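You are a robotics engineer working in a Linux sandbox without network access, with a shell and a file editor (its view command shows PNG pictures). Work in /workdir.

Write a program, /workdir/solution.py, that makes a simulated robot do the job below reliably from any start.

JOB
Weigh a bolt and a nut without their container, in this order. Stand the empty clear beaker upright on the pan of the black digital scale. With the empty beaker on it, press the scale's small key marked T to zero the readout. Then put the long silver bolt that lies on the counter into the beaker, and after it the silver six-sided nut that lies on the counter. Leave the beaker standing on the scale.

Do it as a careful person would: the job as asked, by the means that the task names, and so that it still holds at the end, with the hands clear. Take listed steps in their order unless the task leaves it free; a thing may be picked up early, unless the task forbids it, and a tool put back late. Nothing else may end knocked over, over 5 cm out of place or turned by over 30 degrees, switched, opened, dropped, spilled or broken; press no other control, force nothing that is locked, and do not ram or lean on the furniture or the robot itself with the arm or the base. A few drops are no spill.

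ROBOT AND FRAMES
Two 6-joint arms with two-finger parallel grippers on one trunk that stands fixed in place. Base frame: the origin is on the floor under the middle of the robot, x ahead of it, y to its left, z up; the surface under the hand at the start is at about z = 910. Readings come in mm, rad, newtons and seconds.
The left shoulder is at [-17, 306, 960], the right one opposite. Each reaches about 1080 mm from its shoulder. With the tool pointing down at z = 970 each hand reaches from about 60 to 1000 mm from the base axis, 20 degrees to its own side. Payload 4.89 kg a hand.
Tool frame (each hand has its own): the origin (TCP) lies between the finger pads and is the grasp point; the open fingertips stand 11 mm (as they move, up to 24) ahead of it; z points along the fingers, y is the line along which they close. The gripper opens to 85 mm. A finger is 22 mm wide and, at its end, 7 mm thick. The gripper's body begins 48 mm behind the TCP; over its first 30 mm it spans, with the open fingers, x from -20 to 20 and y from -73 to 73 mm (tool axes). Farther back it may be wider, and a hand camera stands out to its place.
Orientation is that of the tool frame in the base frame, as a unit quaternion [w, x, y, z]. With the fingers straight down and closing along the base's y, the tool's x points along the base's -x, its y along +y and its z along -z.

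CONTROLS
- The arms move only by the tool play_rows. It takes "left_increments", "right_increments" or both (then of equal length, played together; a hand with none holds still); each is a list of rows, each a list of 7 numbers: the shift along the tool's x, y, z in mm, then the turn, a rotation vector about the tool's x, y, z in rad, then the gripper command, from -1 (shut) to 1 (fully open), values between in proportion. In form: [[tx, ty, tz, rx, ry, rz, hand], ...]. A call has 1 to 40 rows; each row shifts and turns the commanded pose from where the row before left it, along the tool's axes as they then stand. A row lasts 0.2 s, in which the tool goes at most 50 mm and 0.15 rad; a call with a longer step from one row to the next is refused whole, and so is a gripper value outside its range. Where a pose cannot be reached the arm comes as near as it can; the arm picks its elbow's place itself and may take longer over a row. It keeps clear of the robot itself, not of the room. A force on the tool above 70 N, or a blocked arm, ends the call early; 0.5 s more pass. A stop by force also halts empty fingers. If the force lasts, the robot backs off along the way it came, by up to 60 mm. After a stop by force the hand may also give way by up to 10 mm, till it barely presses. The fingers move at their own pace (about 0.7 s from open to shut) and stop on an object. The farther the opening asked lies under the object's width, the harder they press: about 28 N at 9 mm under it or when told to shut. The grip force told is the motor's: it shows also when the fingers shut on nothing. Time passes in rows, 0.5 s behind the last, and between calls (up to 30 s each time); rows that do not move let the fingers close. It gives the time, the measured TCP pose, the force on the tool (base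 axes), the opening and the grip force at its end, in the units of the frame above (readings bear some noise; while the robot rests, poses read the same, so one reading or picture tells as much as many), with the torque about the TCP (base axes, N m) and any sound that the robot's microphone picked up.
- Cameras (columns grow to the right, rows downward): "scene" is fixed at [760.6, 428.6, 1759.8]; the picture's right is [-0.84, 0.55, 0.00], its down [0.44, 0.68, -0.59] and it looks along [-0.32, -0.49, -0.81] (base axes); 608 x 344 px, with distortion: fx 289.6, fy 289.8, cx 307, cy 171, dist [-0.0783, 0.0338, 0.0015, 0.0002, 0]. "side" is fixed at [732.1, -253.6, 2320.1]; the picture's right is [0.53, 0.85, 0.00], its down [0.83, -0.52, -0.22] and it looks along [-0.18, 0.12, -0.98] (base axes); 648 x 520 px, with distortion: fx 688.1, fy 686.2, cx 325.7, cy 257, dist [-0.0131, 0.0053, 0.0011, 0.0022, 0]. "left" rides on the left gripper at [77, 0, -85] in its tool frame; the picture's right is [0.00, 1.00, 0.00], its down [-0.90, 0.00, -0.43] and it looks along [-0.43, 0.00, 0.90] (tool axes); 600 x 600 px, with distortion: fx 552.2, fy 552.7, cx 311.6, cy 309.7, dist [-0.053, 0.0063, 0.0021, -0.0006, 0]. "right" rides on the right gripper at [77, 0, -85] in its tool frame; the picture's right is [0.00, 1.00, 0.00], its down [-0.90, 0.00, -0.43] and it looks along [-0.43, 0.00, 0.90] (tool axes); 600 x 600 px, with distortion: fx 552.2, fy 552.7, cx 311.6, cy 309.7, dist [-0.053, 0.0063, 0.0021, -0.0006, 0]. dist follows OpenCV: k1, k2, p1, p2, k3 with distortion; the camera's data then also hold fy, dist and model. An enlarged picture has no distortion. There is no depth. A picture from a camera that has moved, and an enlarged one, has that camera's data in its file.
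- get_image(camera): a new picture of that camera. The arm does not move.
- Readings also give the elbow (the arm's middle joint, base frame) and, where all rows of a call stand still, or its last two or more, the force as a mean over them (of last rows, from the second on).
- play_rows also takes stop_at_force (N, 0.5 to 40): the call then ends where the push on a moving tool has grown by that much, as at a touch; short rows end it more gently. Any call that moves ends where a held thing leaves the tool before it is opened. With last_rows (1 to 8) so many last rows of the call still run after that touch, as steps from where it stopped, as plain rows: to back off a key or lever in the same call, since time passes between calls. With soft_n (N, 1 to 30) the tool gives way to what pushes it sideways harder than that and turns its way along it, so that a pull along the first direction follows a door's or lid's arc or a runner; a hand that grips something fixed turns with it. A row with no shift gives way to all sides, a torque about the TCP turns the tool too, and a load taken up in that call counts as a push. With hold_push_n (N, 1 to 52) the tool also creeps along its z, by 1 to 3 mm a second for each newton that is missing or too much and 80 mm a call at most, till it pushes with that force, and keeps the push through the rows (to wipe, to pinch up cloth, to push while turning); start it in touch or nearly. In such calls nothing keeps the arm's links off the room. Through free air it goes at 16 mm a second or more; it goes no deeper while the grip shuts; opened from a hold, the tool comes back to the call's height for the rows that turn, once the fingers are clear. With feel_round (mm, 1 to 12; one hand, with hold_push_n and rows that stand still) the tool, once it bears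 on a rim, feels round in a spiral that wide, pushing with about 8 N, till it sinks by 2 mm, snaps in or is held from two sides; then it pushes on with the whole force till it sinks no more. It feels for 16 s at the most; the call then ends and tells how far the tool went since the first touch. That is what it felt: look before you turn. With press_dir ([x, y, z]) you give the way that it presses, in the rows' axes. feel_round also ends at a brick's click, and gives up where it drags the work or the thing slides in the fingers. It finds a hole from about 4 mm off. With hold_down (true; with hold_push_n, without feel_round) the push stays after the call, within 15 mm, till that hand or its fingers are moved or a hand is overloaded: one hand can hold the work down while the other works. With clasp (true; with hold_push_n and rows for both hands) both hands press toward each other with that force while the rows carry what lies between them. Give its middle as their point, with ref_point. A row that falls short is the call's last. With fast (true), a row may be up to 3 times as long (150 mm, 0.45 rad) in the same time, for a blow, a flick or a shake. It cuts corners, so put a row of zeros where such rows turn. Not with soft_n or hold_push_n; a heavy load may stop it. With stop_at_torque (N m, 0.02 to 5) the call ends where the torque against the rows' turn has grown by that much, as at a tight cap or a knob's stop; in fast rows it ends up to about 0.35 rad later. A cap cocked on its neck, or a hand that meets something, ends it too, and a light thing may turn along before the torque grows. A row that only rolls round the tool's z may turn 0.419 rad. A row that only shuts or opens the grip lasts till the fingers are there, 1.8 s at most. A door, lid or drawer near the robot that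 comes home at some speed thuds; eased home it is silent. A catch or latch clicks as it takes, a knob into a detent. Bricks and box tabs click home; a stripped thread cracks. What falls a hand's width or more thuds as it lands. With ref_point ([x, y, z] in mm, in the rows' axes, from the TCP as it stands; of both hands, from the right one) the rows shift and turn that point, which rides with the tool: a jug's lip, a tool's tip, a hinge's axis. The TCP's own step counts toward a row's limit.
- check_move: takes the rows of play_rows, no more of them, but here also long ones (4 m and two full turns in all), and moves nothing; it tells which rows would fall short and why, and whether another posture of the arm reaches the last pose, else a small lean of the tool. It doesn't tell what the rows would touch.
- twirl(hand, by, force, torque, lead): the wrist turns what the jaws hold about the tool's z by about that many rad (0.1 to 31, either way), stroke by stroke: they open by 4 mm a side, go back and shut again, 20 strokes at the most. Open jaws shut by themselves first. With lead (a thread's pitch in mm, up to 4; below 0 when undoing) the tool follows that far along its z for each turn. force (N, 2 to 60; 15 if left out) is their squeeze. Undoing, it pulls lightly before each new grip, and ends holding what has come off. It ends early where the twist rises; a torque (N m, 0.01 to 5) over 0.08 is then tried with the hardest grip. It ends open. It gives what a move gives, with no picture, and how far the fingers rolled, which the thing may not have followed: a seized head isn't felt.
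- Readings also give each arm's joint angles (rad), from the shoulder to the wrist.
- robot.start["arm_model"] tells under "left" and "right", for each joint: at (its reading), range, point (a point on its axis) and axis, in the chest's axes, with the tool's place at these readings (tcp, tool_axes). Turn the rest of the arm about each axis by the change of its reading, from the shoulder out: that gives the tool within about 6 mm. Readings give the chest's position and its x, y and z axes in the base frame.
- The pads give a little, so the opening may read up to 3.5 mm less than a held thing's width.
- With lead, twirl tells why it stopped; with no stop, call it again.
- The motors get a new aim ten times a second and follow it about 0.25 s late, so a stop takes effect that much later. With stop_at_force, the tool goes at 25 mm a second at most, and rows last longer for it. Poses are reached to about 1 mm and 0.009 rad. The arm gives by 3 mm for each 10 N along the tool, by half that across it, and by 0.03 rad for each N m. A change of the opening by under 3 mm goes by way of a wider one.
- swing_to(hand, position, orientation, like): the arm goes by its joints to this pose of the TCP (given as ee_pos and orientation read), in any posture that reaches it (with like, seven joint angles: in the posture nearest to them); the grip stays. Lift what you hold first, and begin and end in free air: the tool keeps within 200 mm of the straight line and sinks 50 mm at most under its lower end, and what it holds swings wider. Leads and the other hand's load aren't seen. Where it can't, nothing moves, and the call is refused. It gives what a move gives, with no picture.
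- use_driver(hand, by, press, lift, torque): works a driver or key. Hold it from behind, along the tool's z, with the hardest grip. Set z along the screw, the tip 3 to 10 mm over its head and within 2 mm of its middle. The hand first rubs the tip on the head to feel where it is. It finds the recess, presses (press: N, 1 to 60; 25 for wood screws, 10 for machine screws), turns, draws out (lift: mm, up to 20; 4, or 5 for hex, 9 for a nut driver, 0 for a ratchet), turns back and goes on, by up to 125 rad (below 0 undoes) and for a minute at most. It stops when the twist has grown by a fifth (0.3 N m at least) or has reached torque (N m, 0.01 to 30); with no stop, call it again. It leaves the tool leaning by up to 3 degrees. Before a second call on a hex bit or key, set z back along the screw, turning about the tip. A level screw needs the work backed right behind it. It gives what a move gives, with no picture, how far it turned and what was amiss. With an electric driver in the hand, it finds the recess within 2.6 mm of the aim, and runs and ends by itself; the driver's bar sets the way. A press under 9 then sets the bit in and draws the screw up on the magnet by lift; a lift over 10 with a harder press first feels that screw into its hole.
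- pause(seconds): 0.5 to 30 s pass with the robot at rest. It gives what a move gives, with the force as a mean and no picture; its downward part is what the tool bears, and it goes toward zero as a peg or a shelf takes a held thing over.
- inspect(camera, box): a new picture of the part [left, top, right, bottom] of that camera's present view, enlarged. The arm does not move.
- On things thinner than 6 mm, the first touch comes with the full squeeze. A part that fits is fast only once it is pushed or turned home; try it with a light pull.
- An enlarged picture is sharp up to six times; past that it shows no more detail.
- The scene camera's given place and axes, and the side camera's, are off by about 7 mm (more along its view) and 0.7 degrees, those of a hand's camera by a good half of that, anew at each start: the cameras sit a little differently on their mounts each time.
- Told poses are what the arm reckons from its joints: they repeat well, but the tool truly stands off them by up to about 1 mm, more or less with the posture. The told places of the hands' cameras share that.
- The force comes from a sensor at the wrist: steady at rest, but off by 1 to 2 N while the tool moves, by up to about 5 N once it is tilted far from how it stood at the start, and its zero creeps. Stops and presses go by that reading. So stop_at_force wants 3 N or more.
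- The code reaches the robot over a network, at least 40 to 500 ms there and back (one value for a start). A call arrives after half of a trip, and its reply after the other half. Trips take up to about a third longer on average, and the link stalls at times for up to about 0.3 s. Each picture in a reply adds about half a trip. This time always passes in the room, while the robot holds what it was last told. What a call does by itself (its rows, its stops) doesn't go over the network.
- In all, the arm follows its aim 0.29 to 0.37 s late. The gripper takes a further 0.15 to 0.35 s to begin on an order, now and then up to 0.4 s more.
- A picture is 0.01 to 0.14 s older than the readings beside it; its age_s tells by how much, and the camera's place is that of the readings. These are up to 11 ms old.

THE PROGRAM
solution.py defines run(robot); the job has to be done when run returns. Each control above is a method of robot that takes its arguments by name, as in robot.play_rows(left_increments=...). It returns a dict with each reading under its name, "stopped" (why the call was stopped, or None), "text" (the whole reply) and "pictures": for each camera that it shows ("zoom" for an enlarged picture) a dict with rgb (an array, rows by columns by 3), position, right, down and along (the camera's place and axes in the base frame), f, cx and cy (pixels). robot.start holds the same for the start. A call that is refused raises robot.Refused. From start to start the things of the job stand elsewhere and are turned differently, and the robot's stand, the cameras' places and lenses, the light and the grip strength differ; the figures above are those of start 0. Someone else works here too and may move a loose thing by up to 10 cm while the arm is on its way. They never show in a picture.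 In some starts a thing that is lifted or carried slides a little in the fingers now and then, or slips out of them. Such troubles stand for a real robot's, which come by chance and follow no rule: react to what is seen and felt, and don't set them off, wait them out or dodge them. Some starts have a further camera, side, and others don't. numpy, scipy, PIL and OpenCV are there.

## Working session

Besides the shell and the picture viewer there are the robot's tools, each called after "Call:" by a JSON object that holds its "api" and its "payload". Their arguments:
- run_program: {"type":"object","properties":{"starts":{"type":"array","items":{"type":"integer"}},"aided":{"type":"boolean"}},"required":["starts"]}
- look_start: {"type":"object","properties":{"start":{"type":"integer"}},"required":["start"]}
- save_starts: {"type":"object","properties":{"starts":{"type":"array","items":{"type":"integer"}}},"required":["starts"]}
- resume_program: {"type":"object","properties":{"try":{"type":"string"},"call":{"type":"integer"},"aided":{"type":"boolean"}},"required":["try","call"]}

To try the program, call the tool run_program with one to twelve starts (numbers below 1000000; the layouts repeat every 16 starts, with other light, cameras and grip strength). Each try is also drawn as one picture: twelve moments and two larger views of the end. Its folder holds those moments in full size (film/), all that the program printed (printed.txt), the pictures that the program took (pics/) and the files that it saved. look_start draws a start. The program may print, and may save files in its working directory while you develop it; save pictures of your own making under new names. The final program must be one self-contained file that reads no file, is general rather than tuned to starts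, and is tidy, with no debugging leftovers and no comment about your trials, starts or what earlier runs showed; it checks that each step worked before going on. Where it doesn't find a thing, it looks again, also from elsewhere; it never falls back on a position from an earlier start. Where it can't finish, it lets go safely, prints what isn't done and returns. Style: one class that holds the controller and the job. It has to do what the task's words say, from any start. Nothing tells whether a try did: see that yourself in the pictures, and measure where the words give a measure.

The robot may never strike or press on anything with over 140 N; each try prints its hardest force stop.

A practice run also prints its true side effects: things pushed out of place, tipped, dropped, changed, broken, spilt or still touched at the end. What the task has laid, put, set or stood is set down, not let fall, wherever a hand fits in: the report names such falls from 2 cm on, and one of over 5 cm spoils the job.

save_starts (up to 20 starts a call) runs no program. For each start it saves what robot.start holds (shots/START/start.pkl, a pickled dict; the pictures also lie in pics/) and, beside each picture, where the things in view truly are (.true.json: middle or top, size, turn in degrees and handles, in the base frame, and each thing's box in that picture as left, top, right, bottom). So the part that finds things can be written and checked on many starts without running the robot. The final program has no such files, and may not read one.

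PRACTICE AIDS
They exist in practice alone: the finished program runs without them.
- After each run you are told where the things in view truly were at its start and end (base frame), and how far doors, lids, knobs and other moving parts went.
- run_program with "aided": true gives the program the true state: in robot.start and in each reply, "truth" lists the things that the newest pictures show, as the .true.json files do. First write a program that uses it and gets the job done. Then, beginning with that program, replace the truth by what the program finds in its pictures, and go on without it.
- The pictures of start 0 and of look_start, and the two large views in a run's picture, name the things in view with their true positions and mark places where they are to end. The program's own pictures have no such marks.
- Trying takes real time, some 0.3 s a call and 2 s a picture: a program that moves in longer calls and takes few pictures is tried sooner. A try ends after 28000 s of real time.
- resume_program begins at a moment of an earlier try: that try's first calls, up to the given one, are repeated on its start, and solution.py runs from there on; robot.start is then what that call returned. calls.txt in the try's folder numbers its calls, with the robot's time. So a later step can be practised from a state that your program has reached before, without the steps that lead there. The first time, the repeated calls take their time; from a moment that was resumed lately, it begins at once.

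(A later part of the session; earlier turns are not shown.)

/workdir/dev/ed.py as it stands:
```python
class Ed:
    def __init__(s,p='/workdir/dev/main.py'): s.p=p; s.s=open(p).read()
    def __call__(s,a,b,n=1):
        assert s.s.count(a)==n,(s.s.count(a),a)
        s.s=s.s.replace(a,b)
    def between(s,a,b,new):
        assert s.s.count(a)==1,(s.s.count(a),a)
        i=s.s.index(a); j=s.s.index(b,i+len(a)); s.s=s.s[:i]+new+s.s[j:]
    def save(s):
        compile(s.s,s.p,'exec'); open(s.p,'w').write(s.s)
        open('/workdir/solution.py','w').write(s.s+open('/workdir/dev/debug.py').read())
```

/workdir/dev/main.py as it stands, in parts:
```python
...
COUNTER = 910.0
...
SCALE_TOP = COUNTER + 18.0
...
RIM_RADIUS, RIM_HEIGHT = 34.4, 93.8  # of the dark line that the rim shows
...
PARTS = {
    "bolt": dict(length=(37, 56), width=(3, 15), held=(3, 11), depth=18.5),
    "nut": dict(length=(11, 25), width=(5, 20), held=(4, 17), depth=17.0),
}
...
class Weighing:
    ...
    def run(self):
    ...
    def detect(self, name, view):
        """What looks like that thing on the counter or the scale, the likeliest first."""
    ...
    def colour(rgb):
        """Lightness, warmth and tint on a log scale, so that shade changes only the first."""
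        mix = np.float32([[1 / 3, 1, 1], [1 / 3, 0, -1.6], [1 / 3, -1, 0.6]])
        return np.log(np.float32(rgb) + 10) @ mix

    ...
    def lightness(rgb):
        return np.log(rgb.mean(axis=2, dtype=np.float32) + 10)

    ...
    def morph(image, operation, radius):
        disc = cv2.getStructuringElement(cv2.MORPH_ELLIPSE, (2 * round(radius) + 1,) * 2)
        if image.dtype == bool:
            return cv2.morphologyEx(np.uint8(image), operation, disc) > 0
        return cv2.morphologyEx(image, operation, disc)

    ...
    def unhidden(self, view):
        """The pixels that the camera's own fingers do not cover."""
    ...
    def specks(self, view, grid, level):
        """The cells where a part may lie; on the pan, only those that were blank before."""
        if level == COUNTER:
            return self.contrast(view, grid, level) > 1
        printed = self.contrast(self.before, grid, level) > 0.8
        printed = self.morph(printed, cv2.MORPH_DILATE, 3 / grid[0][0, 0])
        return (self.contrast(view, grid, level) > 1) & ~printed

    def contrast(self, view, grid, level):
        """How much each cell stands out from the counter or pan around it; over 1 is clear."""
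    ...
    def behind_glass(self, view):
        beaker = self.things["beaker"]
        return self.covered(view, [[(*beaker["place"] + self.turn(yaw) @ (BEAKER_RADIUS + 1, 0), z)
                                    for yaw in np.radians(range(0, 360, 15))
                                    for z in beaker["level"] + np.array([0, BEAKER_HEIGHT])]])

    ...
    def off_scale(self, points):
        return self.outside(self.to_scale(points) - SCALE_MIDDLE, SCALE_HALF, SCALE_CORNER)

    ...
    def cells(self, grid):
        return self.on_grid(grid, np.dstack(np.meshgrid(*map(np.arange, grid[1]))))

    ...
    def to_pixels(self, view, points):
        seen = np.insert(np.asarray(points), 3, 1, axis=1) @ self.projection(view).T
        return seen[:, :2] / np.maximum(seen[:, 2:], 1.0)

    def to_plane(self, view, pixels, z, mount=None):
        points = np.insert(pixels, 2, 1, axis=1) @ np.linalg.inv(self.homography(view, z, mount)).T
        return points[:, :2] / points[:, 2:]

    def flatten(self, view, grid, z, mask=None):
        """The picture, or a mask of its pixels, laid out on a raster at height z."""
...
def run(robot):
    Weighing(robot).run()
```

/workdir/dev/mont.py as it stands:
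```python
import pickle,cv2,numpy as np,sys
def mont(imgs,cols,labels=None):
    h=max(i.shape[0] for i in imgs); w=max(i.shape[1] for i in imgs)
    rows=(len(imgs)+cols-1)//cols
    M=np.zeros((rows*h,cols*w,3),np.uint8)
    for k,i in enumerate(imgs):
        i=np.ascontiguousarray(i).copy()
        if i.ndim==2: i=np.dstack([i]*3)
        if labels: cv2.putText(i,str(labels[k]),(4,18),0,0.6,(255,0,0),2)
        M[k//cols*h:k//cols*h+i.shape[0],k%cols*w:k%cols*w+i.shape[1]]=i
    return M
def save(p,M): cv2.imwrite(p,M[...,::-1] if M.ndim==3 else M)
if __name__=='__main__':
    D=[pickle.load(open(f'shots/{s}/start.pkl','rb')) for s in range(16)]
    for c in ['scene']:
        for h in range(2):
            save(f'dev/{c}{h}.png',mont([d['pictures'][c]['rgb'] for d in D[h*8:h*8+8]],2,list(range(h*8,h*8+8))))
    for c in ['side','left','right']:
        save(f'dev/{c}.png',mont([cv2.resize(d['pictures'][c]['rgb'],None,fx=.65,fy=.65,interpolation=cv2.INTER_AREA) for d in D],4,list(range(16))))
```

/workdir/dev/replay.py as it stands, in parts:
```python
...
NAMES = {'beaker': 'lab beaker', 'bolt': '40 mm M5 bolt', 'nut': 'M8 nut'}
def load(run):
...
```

View /workdir/dev/m.png

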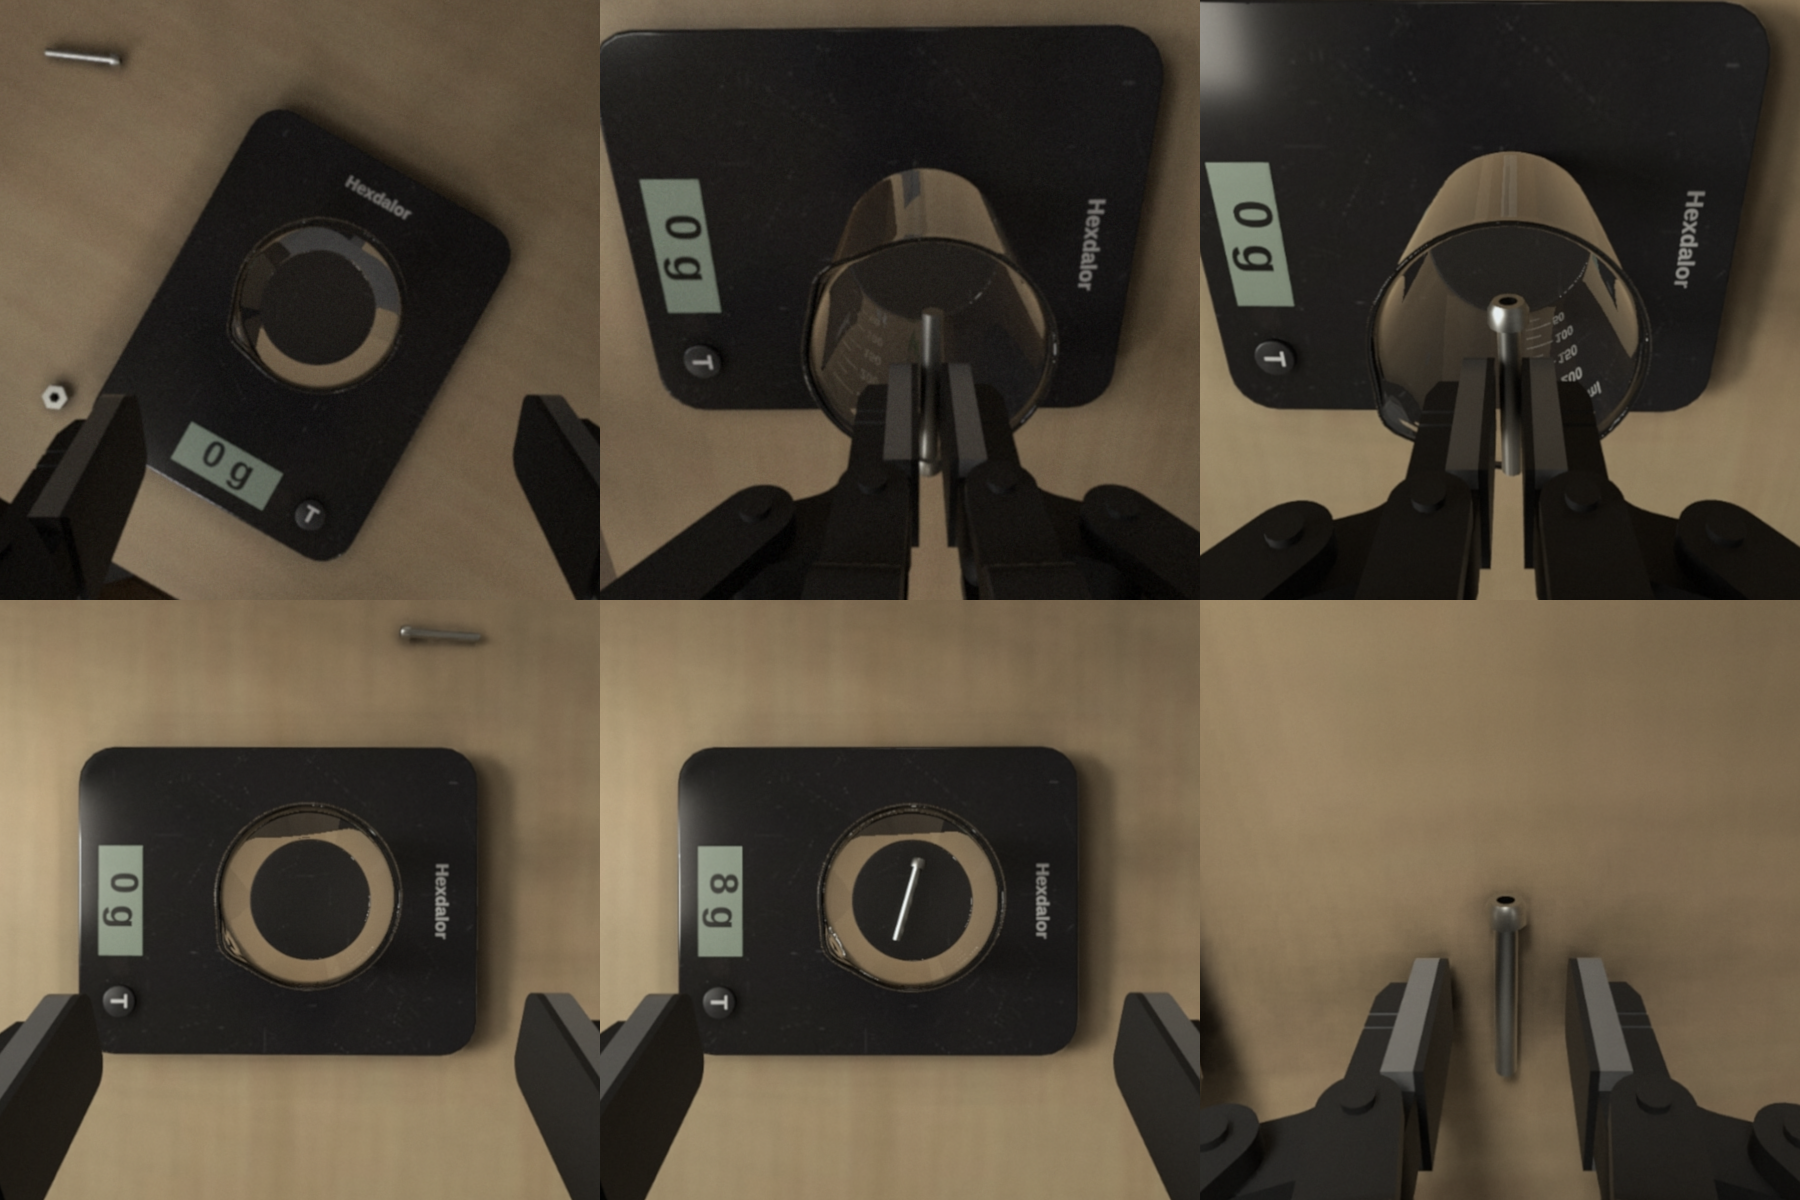

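```bash
cd /workdir; nproc; cat > dev/ev_rim.py <<'EOF'
import sys,glob,os; sys.path.insert(0,'/workdir/dev')
from replay import *
from multiprocessing import Pool
cv2.setNumThreads(1)
def maps(self, view, near, reach, z, cell):
    grid = self.grid(near, reach + 44, cell)
    light = self.lightness(self.flatten(view, grid, z))
    light = cv2.GaussianBlur(light, (0, 0), max(0.4 / cell, 0.6))
    seen = np.float32(self.flatten(view, grid, z, self.unhidden(view)))
    dark = np.minimum(self.morph(light, cv2.MORPH_BLACKHAT, 2.5 / cell) / 0.25, 1) * seen
    offs=self.cells(self.grid((0, 0), 42, cell))
    off = np.linalg.norm(offs, axis=2) - RIM_RADIUS
    def mean(img,band,mod=1):
        band = np.float32(band / band.sum())
        return cv2.filter2D(img, -1, np.float32(band*mod)) / np.maximum(cv2.filter2D(seen, -1, band), 0.35)
    m1 = mean(dark,np.exp(-(off / 0.9) ** 2)) - mean(dark,np.exp(-(np.abs(off) - 4) ** 2))
    g=(cv2.Sobel(light,-1,1,0)+1j*cv2.Sobel(light,-1,0,1))/8/cell
    c=g**2/(np.abs(g)**2+0.06**2)*seen
    th=2*np.arctan2(offs[...,1],offs[...,0]); band=np.exp(-(off/1.5)**2)
    m2=mean(np.float32(c.real),band,np.cos(th))+mean(np.float32(c.imag),band,np.sin(th))
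    return grid,m1,m2
def one(run):
    w=load(run); out=[]
    for i,v in enumerate(w.views):
        t=v['truth'].get('lab beaker')
        if not t or t['tilt']>3 or v['camera'] not in w.mount: continue
        lev=COUNTER if abs(t['centre'][2]-957)<2 else SCALE_TOP if abs(t['centre'][2]-975)<2 else None
        if lev is None: continue
        z=lev+RIM_HEIGHT; middle=w.to_plane(v,v['lens'][None,:2,2],z)[0]; h=v['place'][2]-z; cell=max(h/450,0.4)
        grid,m1,m2=maps(w,v,middle,0.8*h,z,cell); cells=w.cells(grid)
        d=np.linalg.norm(cells-t['centre'][:2],axis=2)
        ok=(np.abs(cells-middle).max(2)<0.8*h)&((w.off_scale(cells)<0)==(lev==SCALE_TOP))&(cells[...,0]>330)
        px=w.to_pixels(v,[(*t['centre'][:2],z)])[0]; vis=(px>40).all() and (px<560).all() and (w.unhidden(v)[int(px[1]),int(px[0])] or v['gap']<20) and (d<4).any()
        r=[]
        for m in (m1,m2,(m1+m2)/2): r+=[m[d<4].max() if vis else np.nan, m[ok&(d>8)].max() if (ok&(d>8)).any() else 0]
        out.append((run,i,lev,v['gap'],*r))
    return out
runs=[os.path.basename(os.path.dirname(f)) for f in sorted(glob.glob('/workdir/runs/008*/views.pkl'))]
R=sum(Pool(4).map(one,runs),[])
A=np.array([r[2:] for r in R],float)
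np.set_printoptions(precision=2)
for lev in (COUNTER,SCALE_TOP):
    B=A[A[:,0]==lev]
    for k,n in enumerate(('dark','orient','both')):
        print(lev,n,'true',np.nanpercentile(B[:,2+2*k],(0,2,10,50,100)),'false',np.percentile(B[:,3+2*k],(50,90,98,100)),'margin',np.nanpercentile(B[:,2+2*k]-B[:,3+2*k],(0,2,10)))
for r in sorted([r for r in R if not np.isnan(r[8])],key=lambda r:r[8])[:12]: print(r[:4],np.array(r[4:]))
EOF
time python3 dev/ev_rim.py
```

```text
2
910.0 dark true [0.49 0.5  0.64 0.82 0.88] false [0.16 0.28 0.31 0.33] margin [0.32 0.32 0.41]
910.0 orient true [0.43 0.44 0.64 0.76 0.82] false [0.27 0.41 0.58 0.62] margin [0.15 0.18 0.25]
910.0 both true [0.47 0.47 0.67 0.78 0.84] false [0.17 0.26 0.29 0.35] margin [0.29 0.31 0.45]
928.0 dark true [0.24 0.3  0.35 0.48 0.83] false [0.11 0.17 0.24 0.32] margin [-0.01  0.1   0.2 ]
928.0 orient true [0.53 0.55 0.57 0.65 0.77] false [0.23 0.36 0.41 0.5 ] margin [0.19 0.22 0.27]
928.0 both true [0.4  0.42 0.45 0.57 0.8 ] false [0.13 0.2  0.24 0.26] margin [0.23 0.24 0.28]
('008_start11', 23, 928.0, 85.3) [0.3  0.13 0.61 0.25 0.4  0.15]
('008_start3', 19, 928.0, 84.5) [0.31 0.12 0.53 0.25 0.4  0.12]
('008_start10', 20, 928.0, 84.4) [0.29 0.11 0.55 0.26 0.41 0.13]
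('008_start2', 19, 928.0, 85.2) [0.3  0.12 0.57 0.25 0.42 0.16]
('008_start11', 27, 928.0, 6.7) [0.24 0.24 0.62 0.34 0.43 0.19]
('008_start6', 39, 928.0, 85.2) [0.36 0.12 0.57 0.29 0.43 0.16]
('008_start6', 24, 928.0, 85.2) [0.38 0.14 0.56 0.34 0.44 0.2 ]
('008_start3', 22, 928.0, 85.1) [0.34 0.13 0.56 0.3  0.44 0.14]
('008_start8', 71, 928.0, 85.2) [0.33 0.11 0.56 0.25 0.44 0.13]
('008_start5', 19, 928.0, 84.2) [0.35 0.11 0.54 0.27 0.44 0.13]
('008_start6', 28, 928.0, 85.2) [0.38 0.1  0.58 0.26 0.45 0.15]
('008_start6', 33, 928.0, 85.2) [0.37 0.1  0.58 0.28 0.45 0.15]
real	1m28.189s
user	2m42.611s
sys	0m3.532s
```

```bash
cd /workdir; python3 - <<'EOF'
import sys; sys.path.insert(0,'/workdir/dev')
from ed import Ed
rep=Ed()
rep.between('''        off = np.linalg.norm(self.cells(self.grid((0, 0), 42, cell)), axis=2) - RIM_RADIUS
''','''        edge = round(44 / cell)''','''        slope = self.slope(light) / cell
        edges = slope ** 2 / (np.abs(slope) ** 2 + 0.06 ** 2) * seen
        ray = self.cells(self.grid((0, 0), 42, cell)) @ (1, 1j)
        off, radial = np.abs(ray) - RIM_RADIUS, np.exp(2j * np.angle(ray))

        def mean(image, band, weight=1.0):
            band = np.float32(band / band.sum())
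            return (cv2.filter2D(np.float32(image), -1, np.float32(band * weight))
                    / np.maximum(cv2.filter2D(seen, -1, band), 0.35))

        line, beside, wide = (np.exp(-x ** 2) for x in (off / 0.9, np.abs(off) - 4, off / 1.5))
        match = (mean(dark, line) - mean(dark, beside)
                 + mean(edges.real, wide, radial.real) + mean(edges.imag, wide, radial.imag)) / 2
''')
rep('''            ray = radius / cell * np.exp(1j * (yaws[:, None] + fan))
            return ndimage.map_coordinates(dark, [row + ray.imag, column + ray.real], order=1)
''','''            arc = radius / cell * np.exp(1j * (yaws[:, None] + fan))
            return ndimage.map_coordinates(dark, [row + arc.imag, column + arc.real], order=1)
''')
rep('''    @staticmethod
    def morph(''','''    @staticmethod
    def slope(image):
        """The gradient per cell, as a complex number."""
        return (ndimage.sobel(image, 1) + 1j * ndimage.sobel(image, 0)) / 8

    @staticmethod
    def morph(''')
rep("slope = ndimage.sobel(light, 1) + 1j * ndimage.sobel(light, 0)","slope = self.slope(light)")
rep("(0.4 if level == COUNTER else 0.2)","(0.4 if level == COUNTER else 0.31)")
rep.save()
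EOF
cat > dev/ev_part.py <<'EOF'
import sys,glob,os; sys.path.insert(0,'/workdir/dev')
from replay import *
from multiprocessing import Pool
cv2.setNumThreads(1)
def one(run):
    w=load(run); out=[]
    for i,v in enumerate(w.views[:int(os.environ.get('N',48))]):
        if v['camera'] not in w.mount: continue
        b=v['truth'].get('lab beaker')
        if b['tilt']>3 or abs(v['truth'].get('black printer door',{'centre':[648]})['centre'][0]-648)>0: break
        if np.linalg.norm(v['pose'][0]-b['centre'])<100 and v['gap']>60: continue
        w.things={'beaker':dict(place=np.array(b['centre'][:2]),level=b['centre'][2]-47)}; v['things']=w.things
        for name in PARTS:
            t=v['truth'].get(NAMES[name]); f=w.detect(name,v); hit=False
            for x in f:
                good=t and np.linalg.norm(x['place']-t['centre'][:2])<7
                hit|=bool(good)
                if good or not t or t['centre'][2]<920 or v['gap']>20:
                    out.append(('hit' if good else 'false',name,run[9:],i,w.flatten(v,w.grid(x['place'],45,0.5),914),x,t))
            if t and t['centre'][2]<920 and not hit:
                g=w.grid(t['centre'],25 if name=='bolt' else 12,1)
                mid=w.to_plane(v,v['lens'][None,:2,2],914)[0]
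                if w.flatten(v,g,914,w.unhidden(v)&~w.behind_glass(v)).all() and np.abs(mid-t['centre'][:2]).max()<0.8*(v['place'][2]-914)-25:
                    out.append(('miss',name,run[9:],i,w.flatten(v,w.grid(t['centre'],45,0.5),914),None,t))
    return out
runs=[os.path.basename(os.path.dirname(f)) for p in sys.argv[1:] for f in sorted(glob.glob(f'/workdir/runs/{p}*/views.pkl'))]
R=sum(Pool(2).map(one,runs),[])
ims=[];labels=[]
for k in ('hit','false','miss'):
    for n in PARTS:
        S=[r for r in R if r[0]==k and r[1]==n]; print(k,n,len(S))
        if k=='hit': print(' err',np.percentile([np.linalg.norm(r[5]['place']-r[6]['centre'][:2]) for r in S],(50,90,100)))
        else: S=S[:30]; ims+=[r[4] for r in S]; labels+=[f'{k[0]}{n[0]} {r[2]}.{r[3]}' for r in S]
save('/workdir/dev/m.png',mont(ims,10,labels))
EOF
time python3 dev/ev_part.py 008
```

```text
hit bolt 84
 err [1.9 3.5 5.4]
hit nut 52
 err [1.7 3.3 5.5]
false bolt 11
false nut 28
miss bolt 3
miss nut 0
real	0m46.222s
user	1m27.067s
sys	0m2.200s
```

View /workdir/dev/m.png

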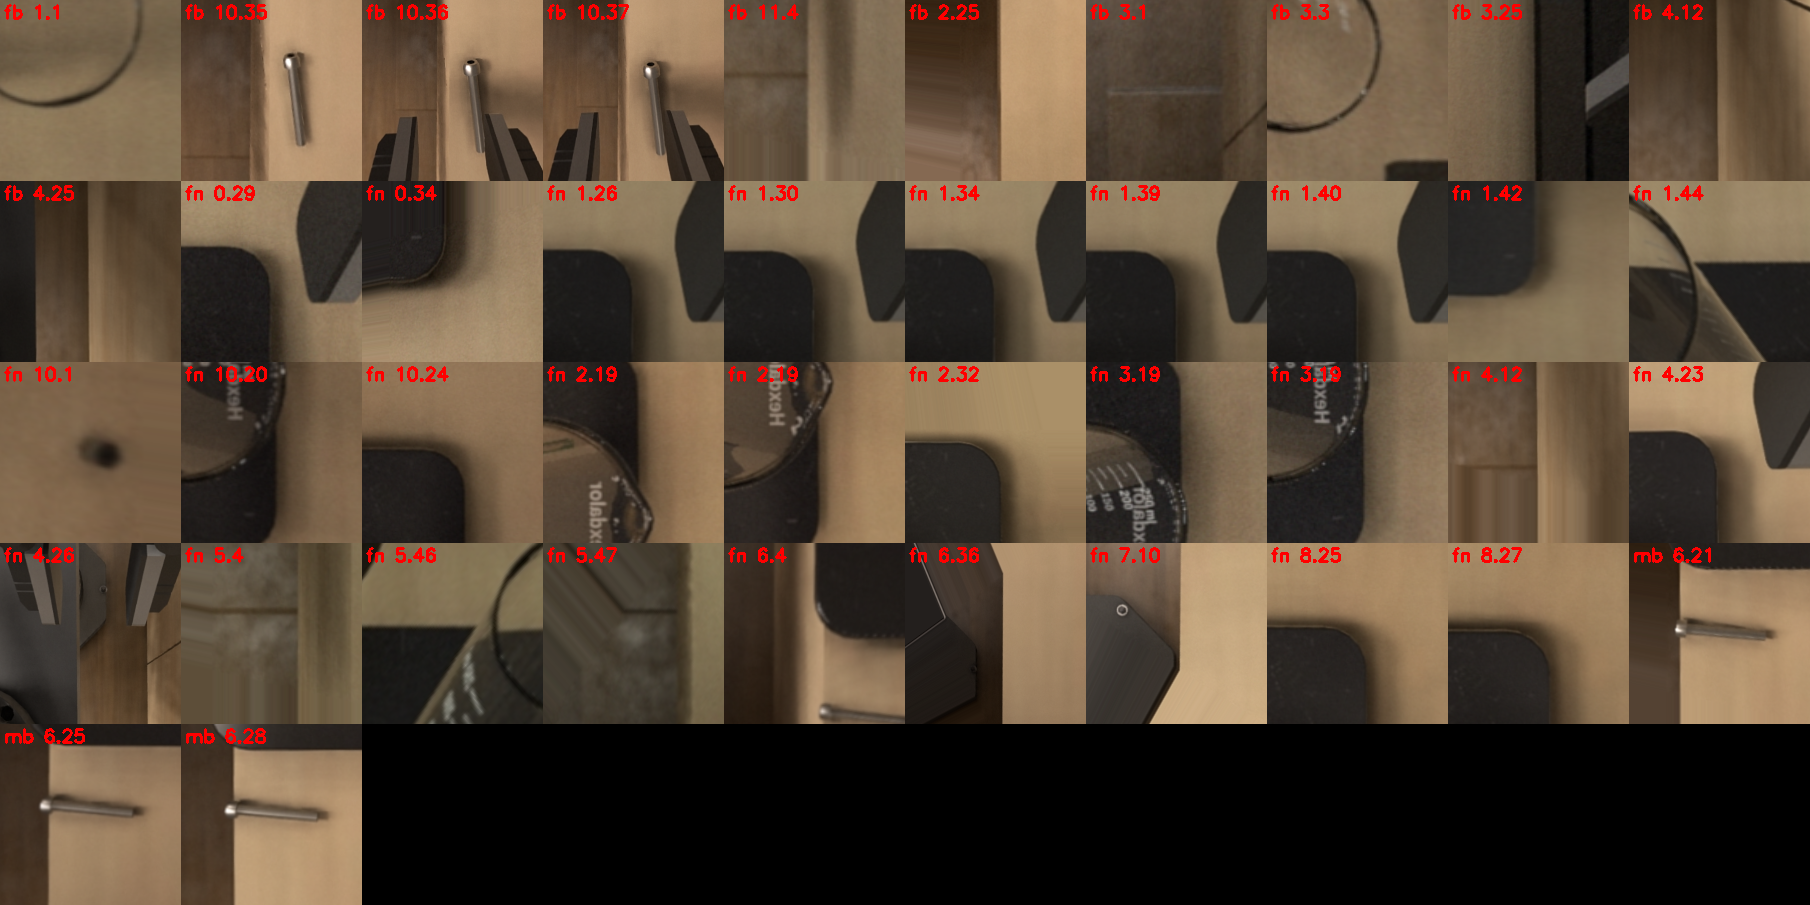

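```bash
cd /workdir; grep -n "in \[3[3-9]\]\|TRUE 40" runs/008_start10/log.txt | cut -c1-200 | head; python3 - <<'EOF'
import sys; sys.path.insert(0,'/workdir/dev')
from replay import *
ims=[]
for run,i,name in [('008_start6',21,'bolt'),('008_start6',25,'bolt'),('008_start6',29,'bolt'),('008_start10',35,'bolt'),('008_start4',23,'nut'),('008_start1',22,'bolt'),('008_start11',23,'nut'),('008_start11',26,'bolt'),('008_start5',33,'bolt')]:
    w=load(run); v=w.views[i]; w.things=v['things']; t=v['truth'][NAMES[name]]
    g=w.grid(t['centre'],50,0.5); rgb=w.flatten(v,g,914); c=w.contrast(v,g,COUNTER)
    col=cv2.GaussianBlur(w.colour(rgb),(0,0),1)-v['wood']
    ims.append([rgb,np.uint8(np.clip(c*100,0,255)),np.uint8(c>1)*255,np.uint8(w.flatten(v,g,914,v['bare']))*155+np.uint8(w.flatten(v,g,914,w.unhidden(v)))*100,np.uint8(np.clip(-col[...,1]*500+60,0,255))])
save('/workdir/dev/m.png',mont([x[k] for k in range(5) for x in ims],len(ims)))
EOF
```

```text
159: 179.2    detect bolt in [33] [(array([355.5, 229.7]), 85, 910.0, -7.03, 44.0)] true ([357.0, 229.0, 914.0], 83.0)
164: 185.3    detect bolt in [34] [] true ([357.0, 229.0, 914.0], 83.0)
168: 190.2    detect bolt in [35] [(array([343.1, 224.5]), 87, 910.0, -6.98, 53.1), (array([356.9, 228.5]), 84, 910.0, -8.37, 45.3)] true ([357.0, 229.0, 914.0], 83.0)
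173: 194.8    detect bolt in [36] [(array([343.7, 221.3]), 88, 910.0, -12.52, 54.2)] true ([357.0, 229.0, 914.0], 83.0)
177: 197.2    detect bolt in [37] [(array([344.5, 220.1]), 87, 910.0, -13.98, 55.2)] true ([357.0, 229.0, 914.0], 83.0)
180: 201.4         TRUE 40 mm M5 bolt ([355.0, 229.0, 914.0], 84.0, 0)
183: 203.1    detect bolt in [38] [] true ([355.0, 229.0, 914.0], 84.0)
185: 205.0         TRUE 40 mm M5 bolt ([345.0, 230.0, 914.0], 90.0, 64)
187: 207.1         TRUE 40 mm M5 bolt ([345.0, 230.0, 946.0], 90.0, 64)
189: 211.7         TRUE 40 mm M5 bolt ([687.0, 133.0, 946.0], 92.0, 64)
```

View /workdir/dev/m.png

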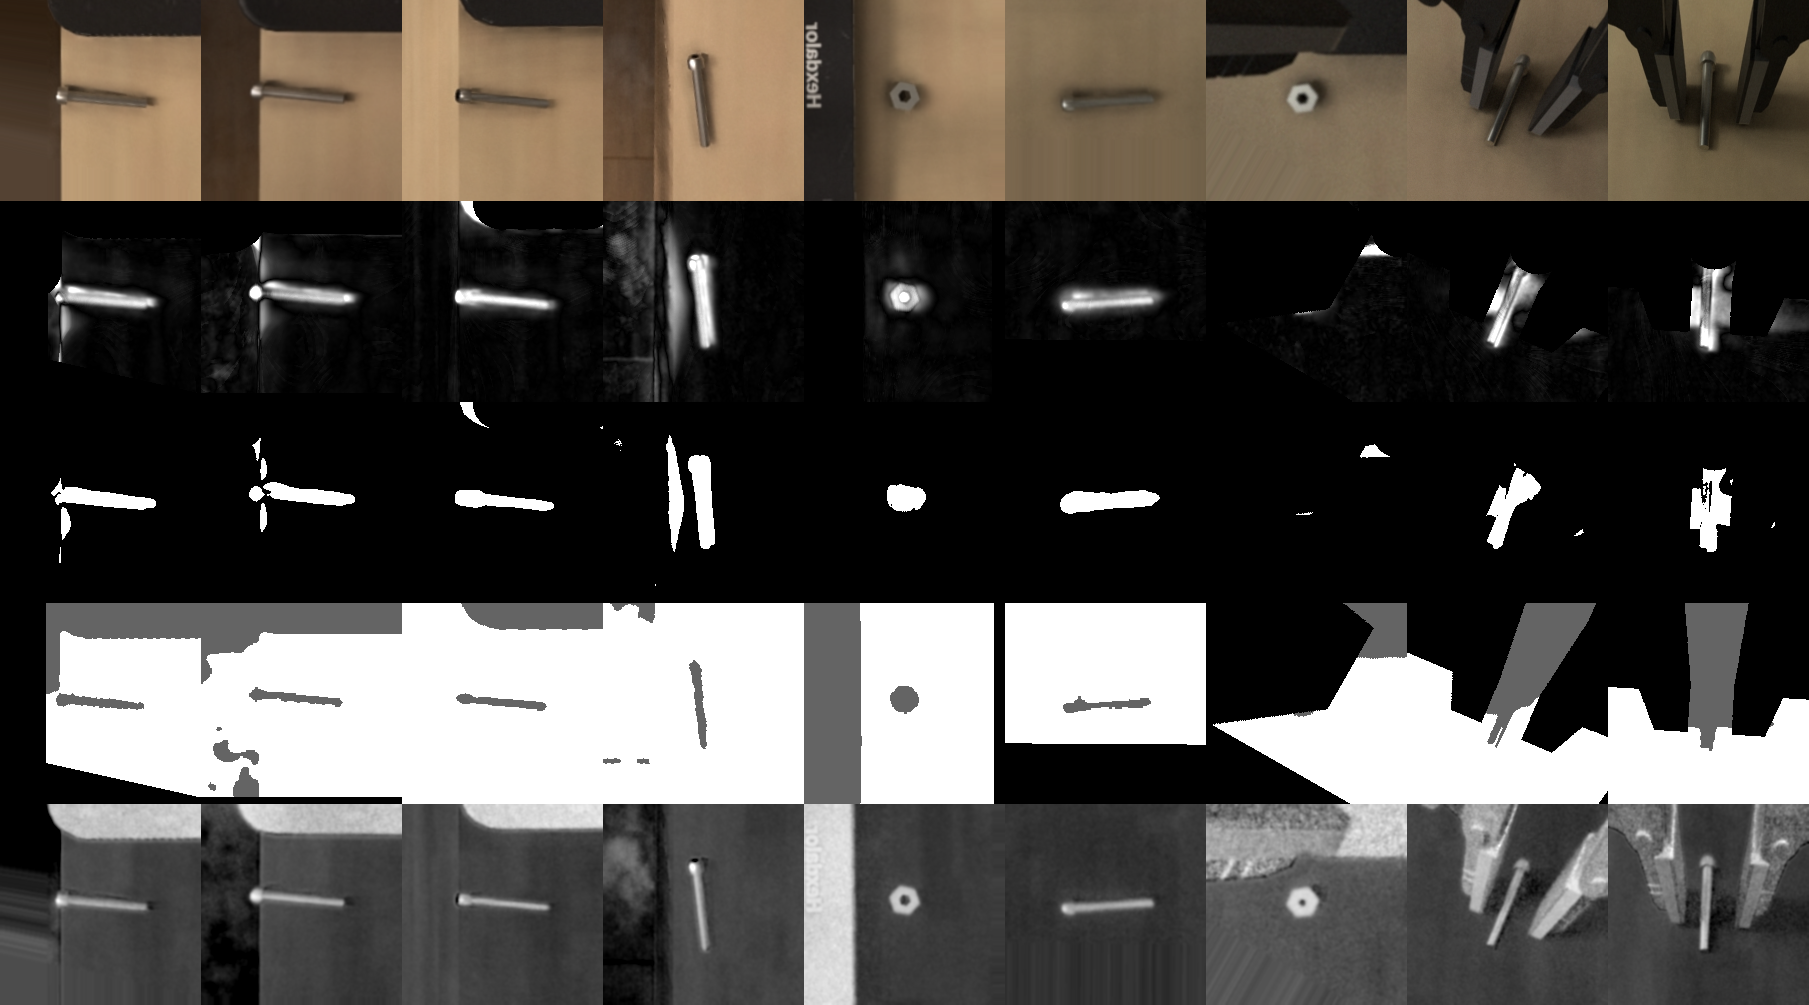

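```bash
cd /workdir; python3 - <<'EOF'
import sys; sys.path.insert(0,'/workdir/dev')
from ed import Ed
rep=Ed()
rep.between('''    def specks(self''','''    def behind_glass''','''    def specks(self, view, grid, level):
        """The cells that may show silver: colder than the wood, or newly light on the pan."""
        cell = grid[0][0, 0]
        if level == SCALE_TOP:
            printed = self.morph(self.light_on_pan(self.before, grid), cv2.MORPH_DILATE, 3 / cell)
            return self.light_on_pan(view, grid) & ~printed
        warmth = self.colour(self.flatten(view, grid, level + 4))[..., 1]
        warmth = cv2.GaussianBlur(warmth, (0, 0), max(0.6 / cell, 0.8))
        bare = np.float32(self.flatten(view, grid, level + 4, view["bare"]))
        window = (round(60 / cell),) * 2
        wood = ((cv2.blur(warmth * bare, window) + 0.05 * view["wood"][1])
                / (cv2.blur(bare, window) + 0.05))
        return warmth < wood - float(__import__("os").environ.get("T",0.1))

    def light_on_pan(self, view, grid):
        light = cv2.GaussianBlur(self.lightness(self.flatten(view, grid, SCALE_TOP + 4)), (0, 0), 1.5)
        seen = self.flatten(view, grid, SCALE_TOP + 4, ~self.behind_glass(view))
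        return ((self.morph(light, cv2.MORPH_TOPHAT, 10 / grid[0][0, 0]) > 0.35)
                & seen & (self.off_scale(self.cells(grid)) < -4))

''')
rep.save()
EOF
for t in 0.13 0.08 0.1; do echo T $t; T=$t python3 dev/ev_part.py 008; done
```

```text
T 0.13
hit bolt 92
 err [1.7 3.1 4.9]
hit nut 43
 err [1.6 3.  3.6]
false bolt 1
false nut 39
miss bolt 7
miss nut 12
T 0.08
hit bolt 100
 err [1.6 3.  4.5]
hit nut 53
 err [1.7 2.6 3.5]
false bolt 2
false nut 69
miss bolt 0
miss nut 2
T 0.1
hit bolt 99
 err [1.7 3.  4.5]
hit nut 49
 err [1.7 2.9 3.6]
false bolt 3
false nut 42
miss bolt 1
miss nut 6
```

View /workdir/dev/m.png

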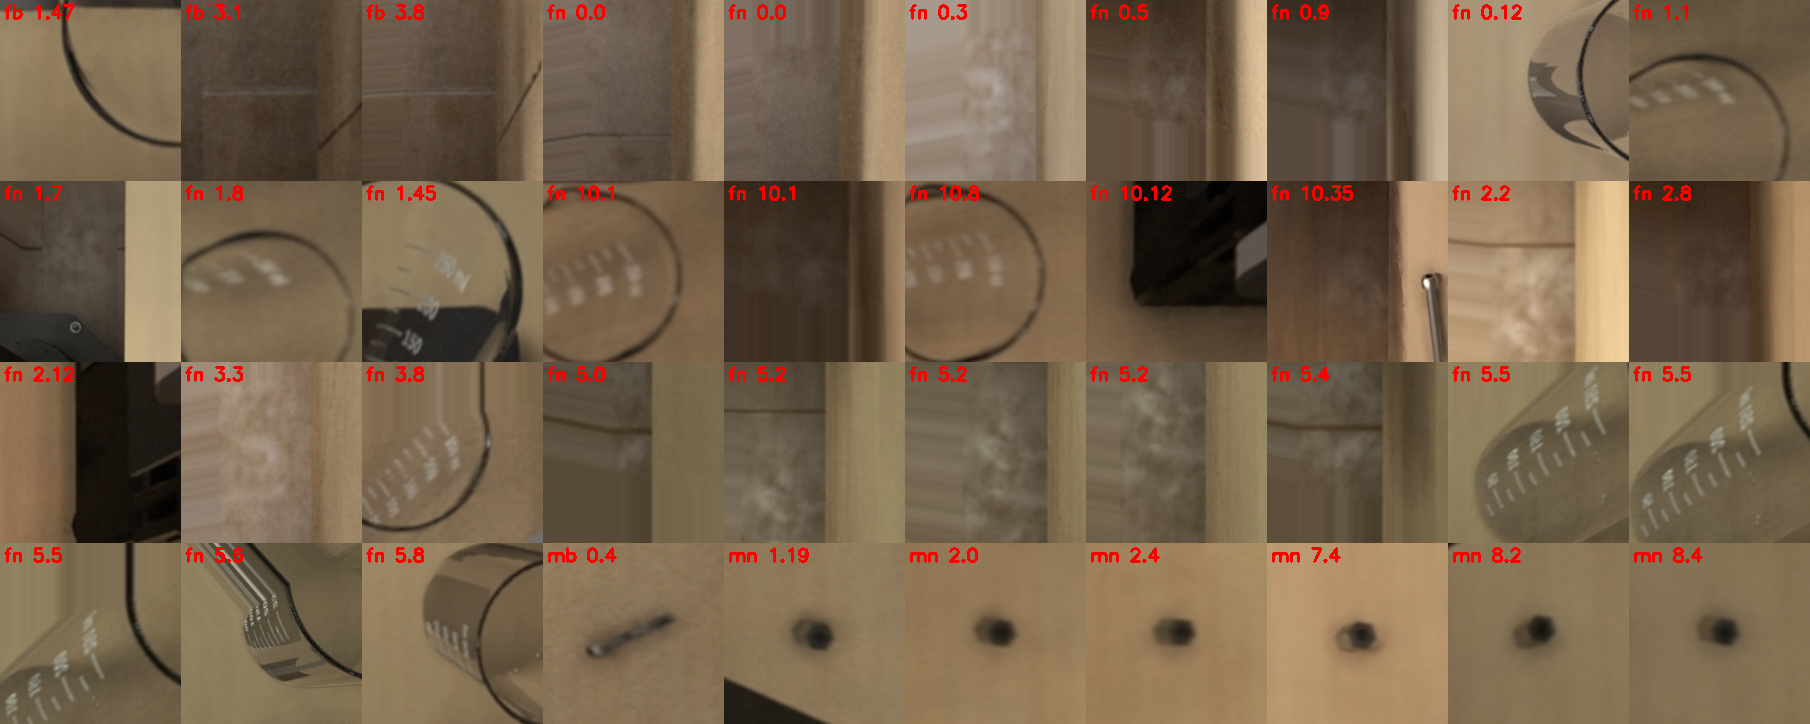

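```bash
cd /workdir; python3 - <<'EOF'
import sys; sys.path.insert(0,'/workdir/dev')
from ed import Ed
rep=Ed()
rep('float(__import__("os").environ.get("T",0.1))','0.08')
rep('''        seen = self.flatten(view, grid, z, self.unhidden(view))
        labels, _ = ndimage.label(self.morph(mask, cv2.MORPH_CLOSE, 1.5 / cell))
''','''        seen = self.flatten(view, grid, z, self.unhidden(view) & ~self.behind_glass(view))
        bare = self.flatten(view, grid, z, view["bare"])
        labels, _ = ndimage.label(self.morph(mask, cv2.MORPH_CLOSE, 1.0 / cell))
''')
rep('''            found.append(dict(place=place, yaw=yaw, period=period, length=length))
''','''            ring = self.morph(patch, cv2.MORPH_DILATE, 4 / cell) & ~patch & seen
            found.append(dict(place=place, yaw=yaw, period=period, length=length, F=(length,width,areas[index],areas[index]/length/width,bare[ring].mean(),np.ptp(np.percentile(light[patch],(3,97))),np.percentile(np.abs(slope[patch]),95)/cell, place[0])))
''')
rep("patch = self.morph(labels == index, cv2.MORPH_DILATE, 2 / cell)","patch = self.morph(labels == index, cv2.MORPH_DILATE, 1.5 / cell)")
rep("(areas > 65)","(areas > 45)")
rep("length=(11, 25)","length=(9, 22)")
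rep.save()
EOF
cat >> dev/ev_part.py <<'EOF'
np.set_printoptions(precision=2)
for n in PARTS:
    if 'F' in R[0][5]:
        print(n); print(np.percentile([r[5]['F'] for r in R if r[0]=='hit' and r[1]==n],(0,5,50,95,100),axis=0))
        for r in R:
            if r[0]=='false' and r[1]==n and r[5]['F'][-1]>315: print(r[2],r[3],np.array(r[5]['F']))
EOF
python3 dev/ev_part.py 008
```

```text
hit bolt 99
 err [1.7 3.  4.5]
hit nut 55
 err [1.7 2.7 4. ]
false bolt 2
false nut 69
miss bolt 1
miss nut 1
bolt
[[ 38.03   4.13 152.35   0.67   0.25   0.34   0.12 353.08]
 [ 42.32   4.37 158.84   0.73   0.78   0.43   0.16 354.58]
 [ 44.01   5.41 201.92   0.85   1.     0.68   0.28 513.76]
 [ 45.78   6.89 254.12   0.96   1.     1.18   0.56 612.89]
 [ 46.06   7.24 294.18   1.01   1.     1.29   0.6  670.09]]
nut
[[  9.88   6.36  61.21   0.77   0.31   0.63   0.15 414.42]
 [ 11.55   9.74 108.17   0.79   0.83   0.8    0.2  414.69]
 [ 14.01  13.16 154.94   0.89   1.     1.01   0.29 736.36]
 [ 14.8   14.21 184.51   0.94   1.     1.24   0.48 877.33]
 [ 16.11  14.61 192.5    0.98   1.     1.46   0.6  879.33]]
10 26 [ 12.25   6.77  58.88   0.71   1.     0.21   0.08 334.72]
10 28 [ 12.61   6.01  55.52   0.73   1.     0.27   0.08 336.5 ]
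10 32 [ 12.9    6.54  52.8    0.63   1.     0.22   0.07 334.95]
10 34 [ 12.2    5.48  47.84   0.72   1.     0.24   0.08 336.27]
10 35 [ 20.68  18.81 209.4    0.54   1.     0.23   0.04 318.04]
10 36 [ 14.5    7.01  70.88   0.7    1.     0.23   0.08 328.87]
10 37 [ 13.55   7.18  67.68   0.7    1.     0.23   0.08 329.53]
11 12 [ 12.78   5.19  56.55   0.85   1.     0.16   0.05 325.19]
2 12 [ 20.87  13.73 172.16   0.6    0.25   0.35   0.23 666.63]
5 0 [ 19.36  11.45 175.63   0.79   1.     0.26   0.11 332.96]
5 12 [ 11.83   8.71  65.92   0.64   0.86   0.11   0.05 331.36]
5 46 [ 21.4   11.41 173.47   0.71   0.71   0.24   0.05 321.32]
5 47 [ 21.29   8.45 126.61   0.7    0.9    0.16   0.06 329.79]
```

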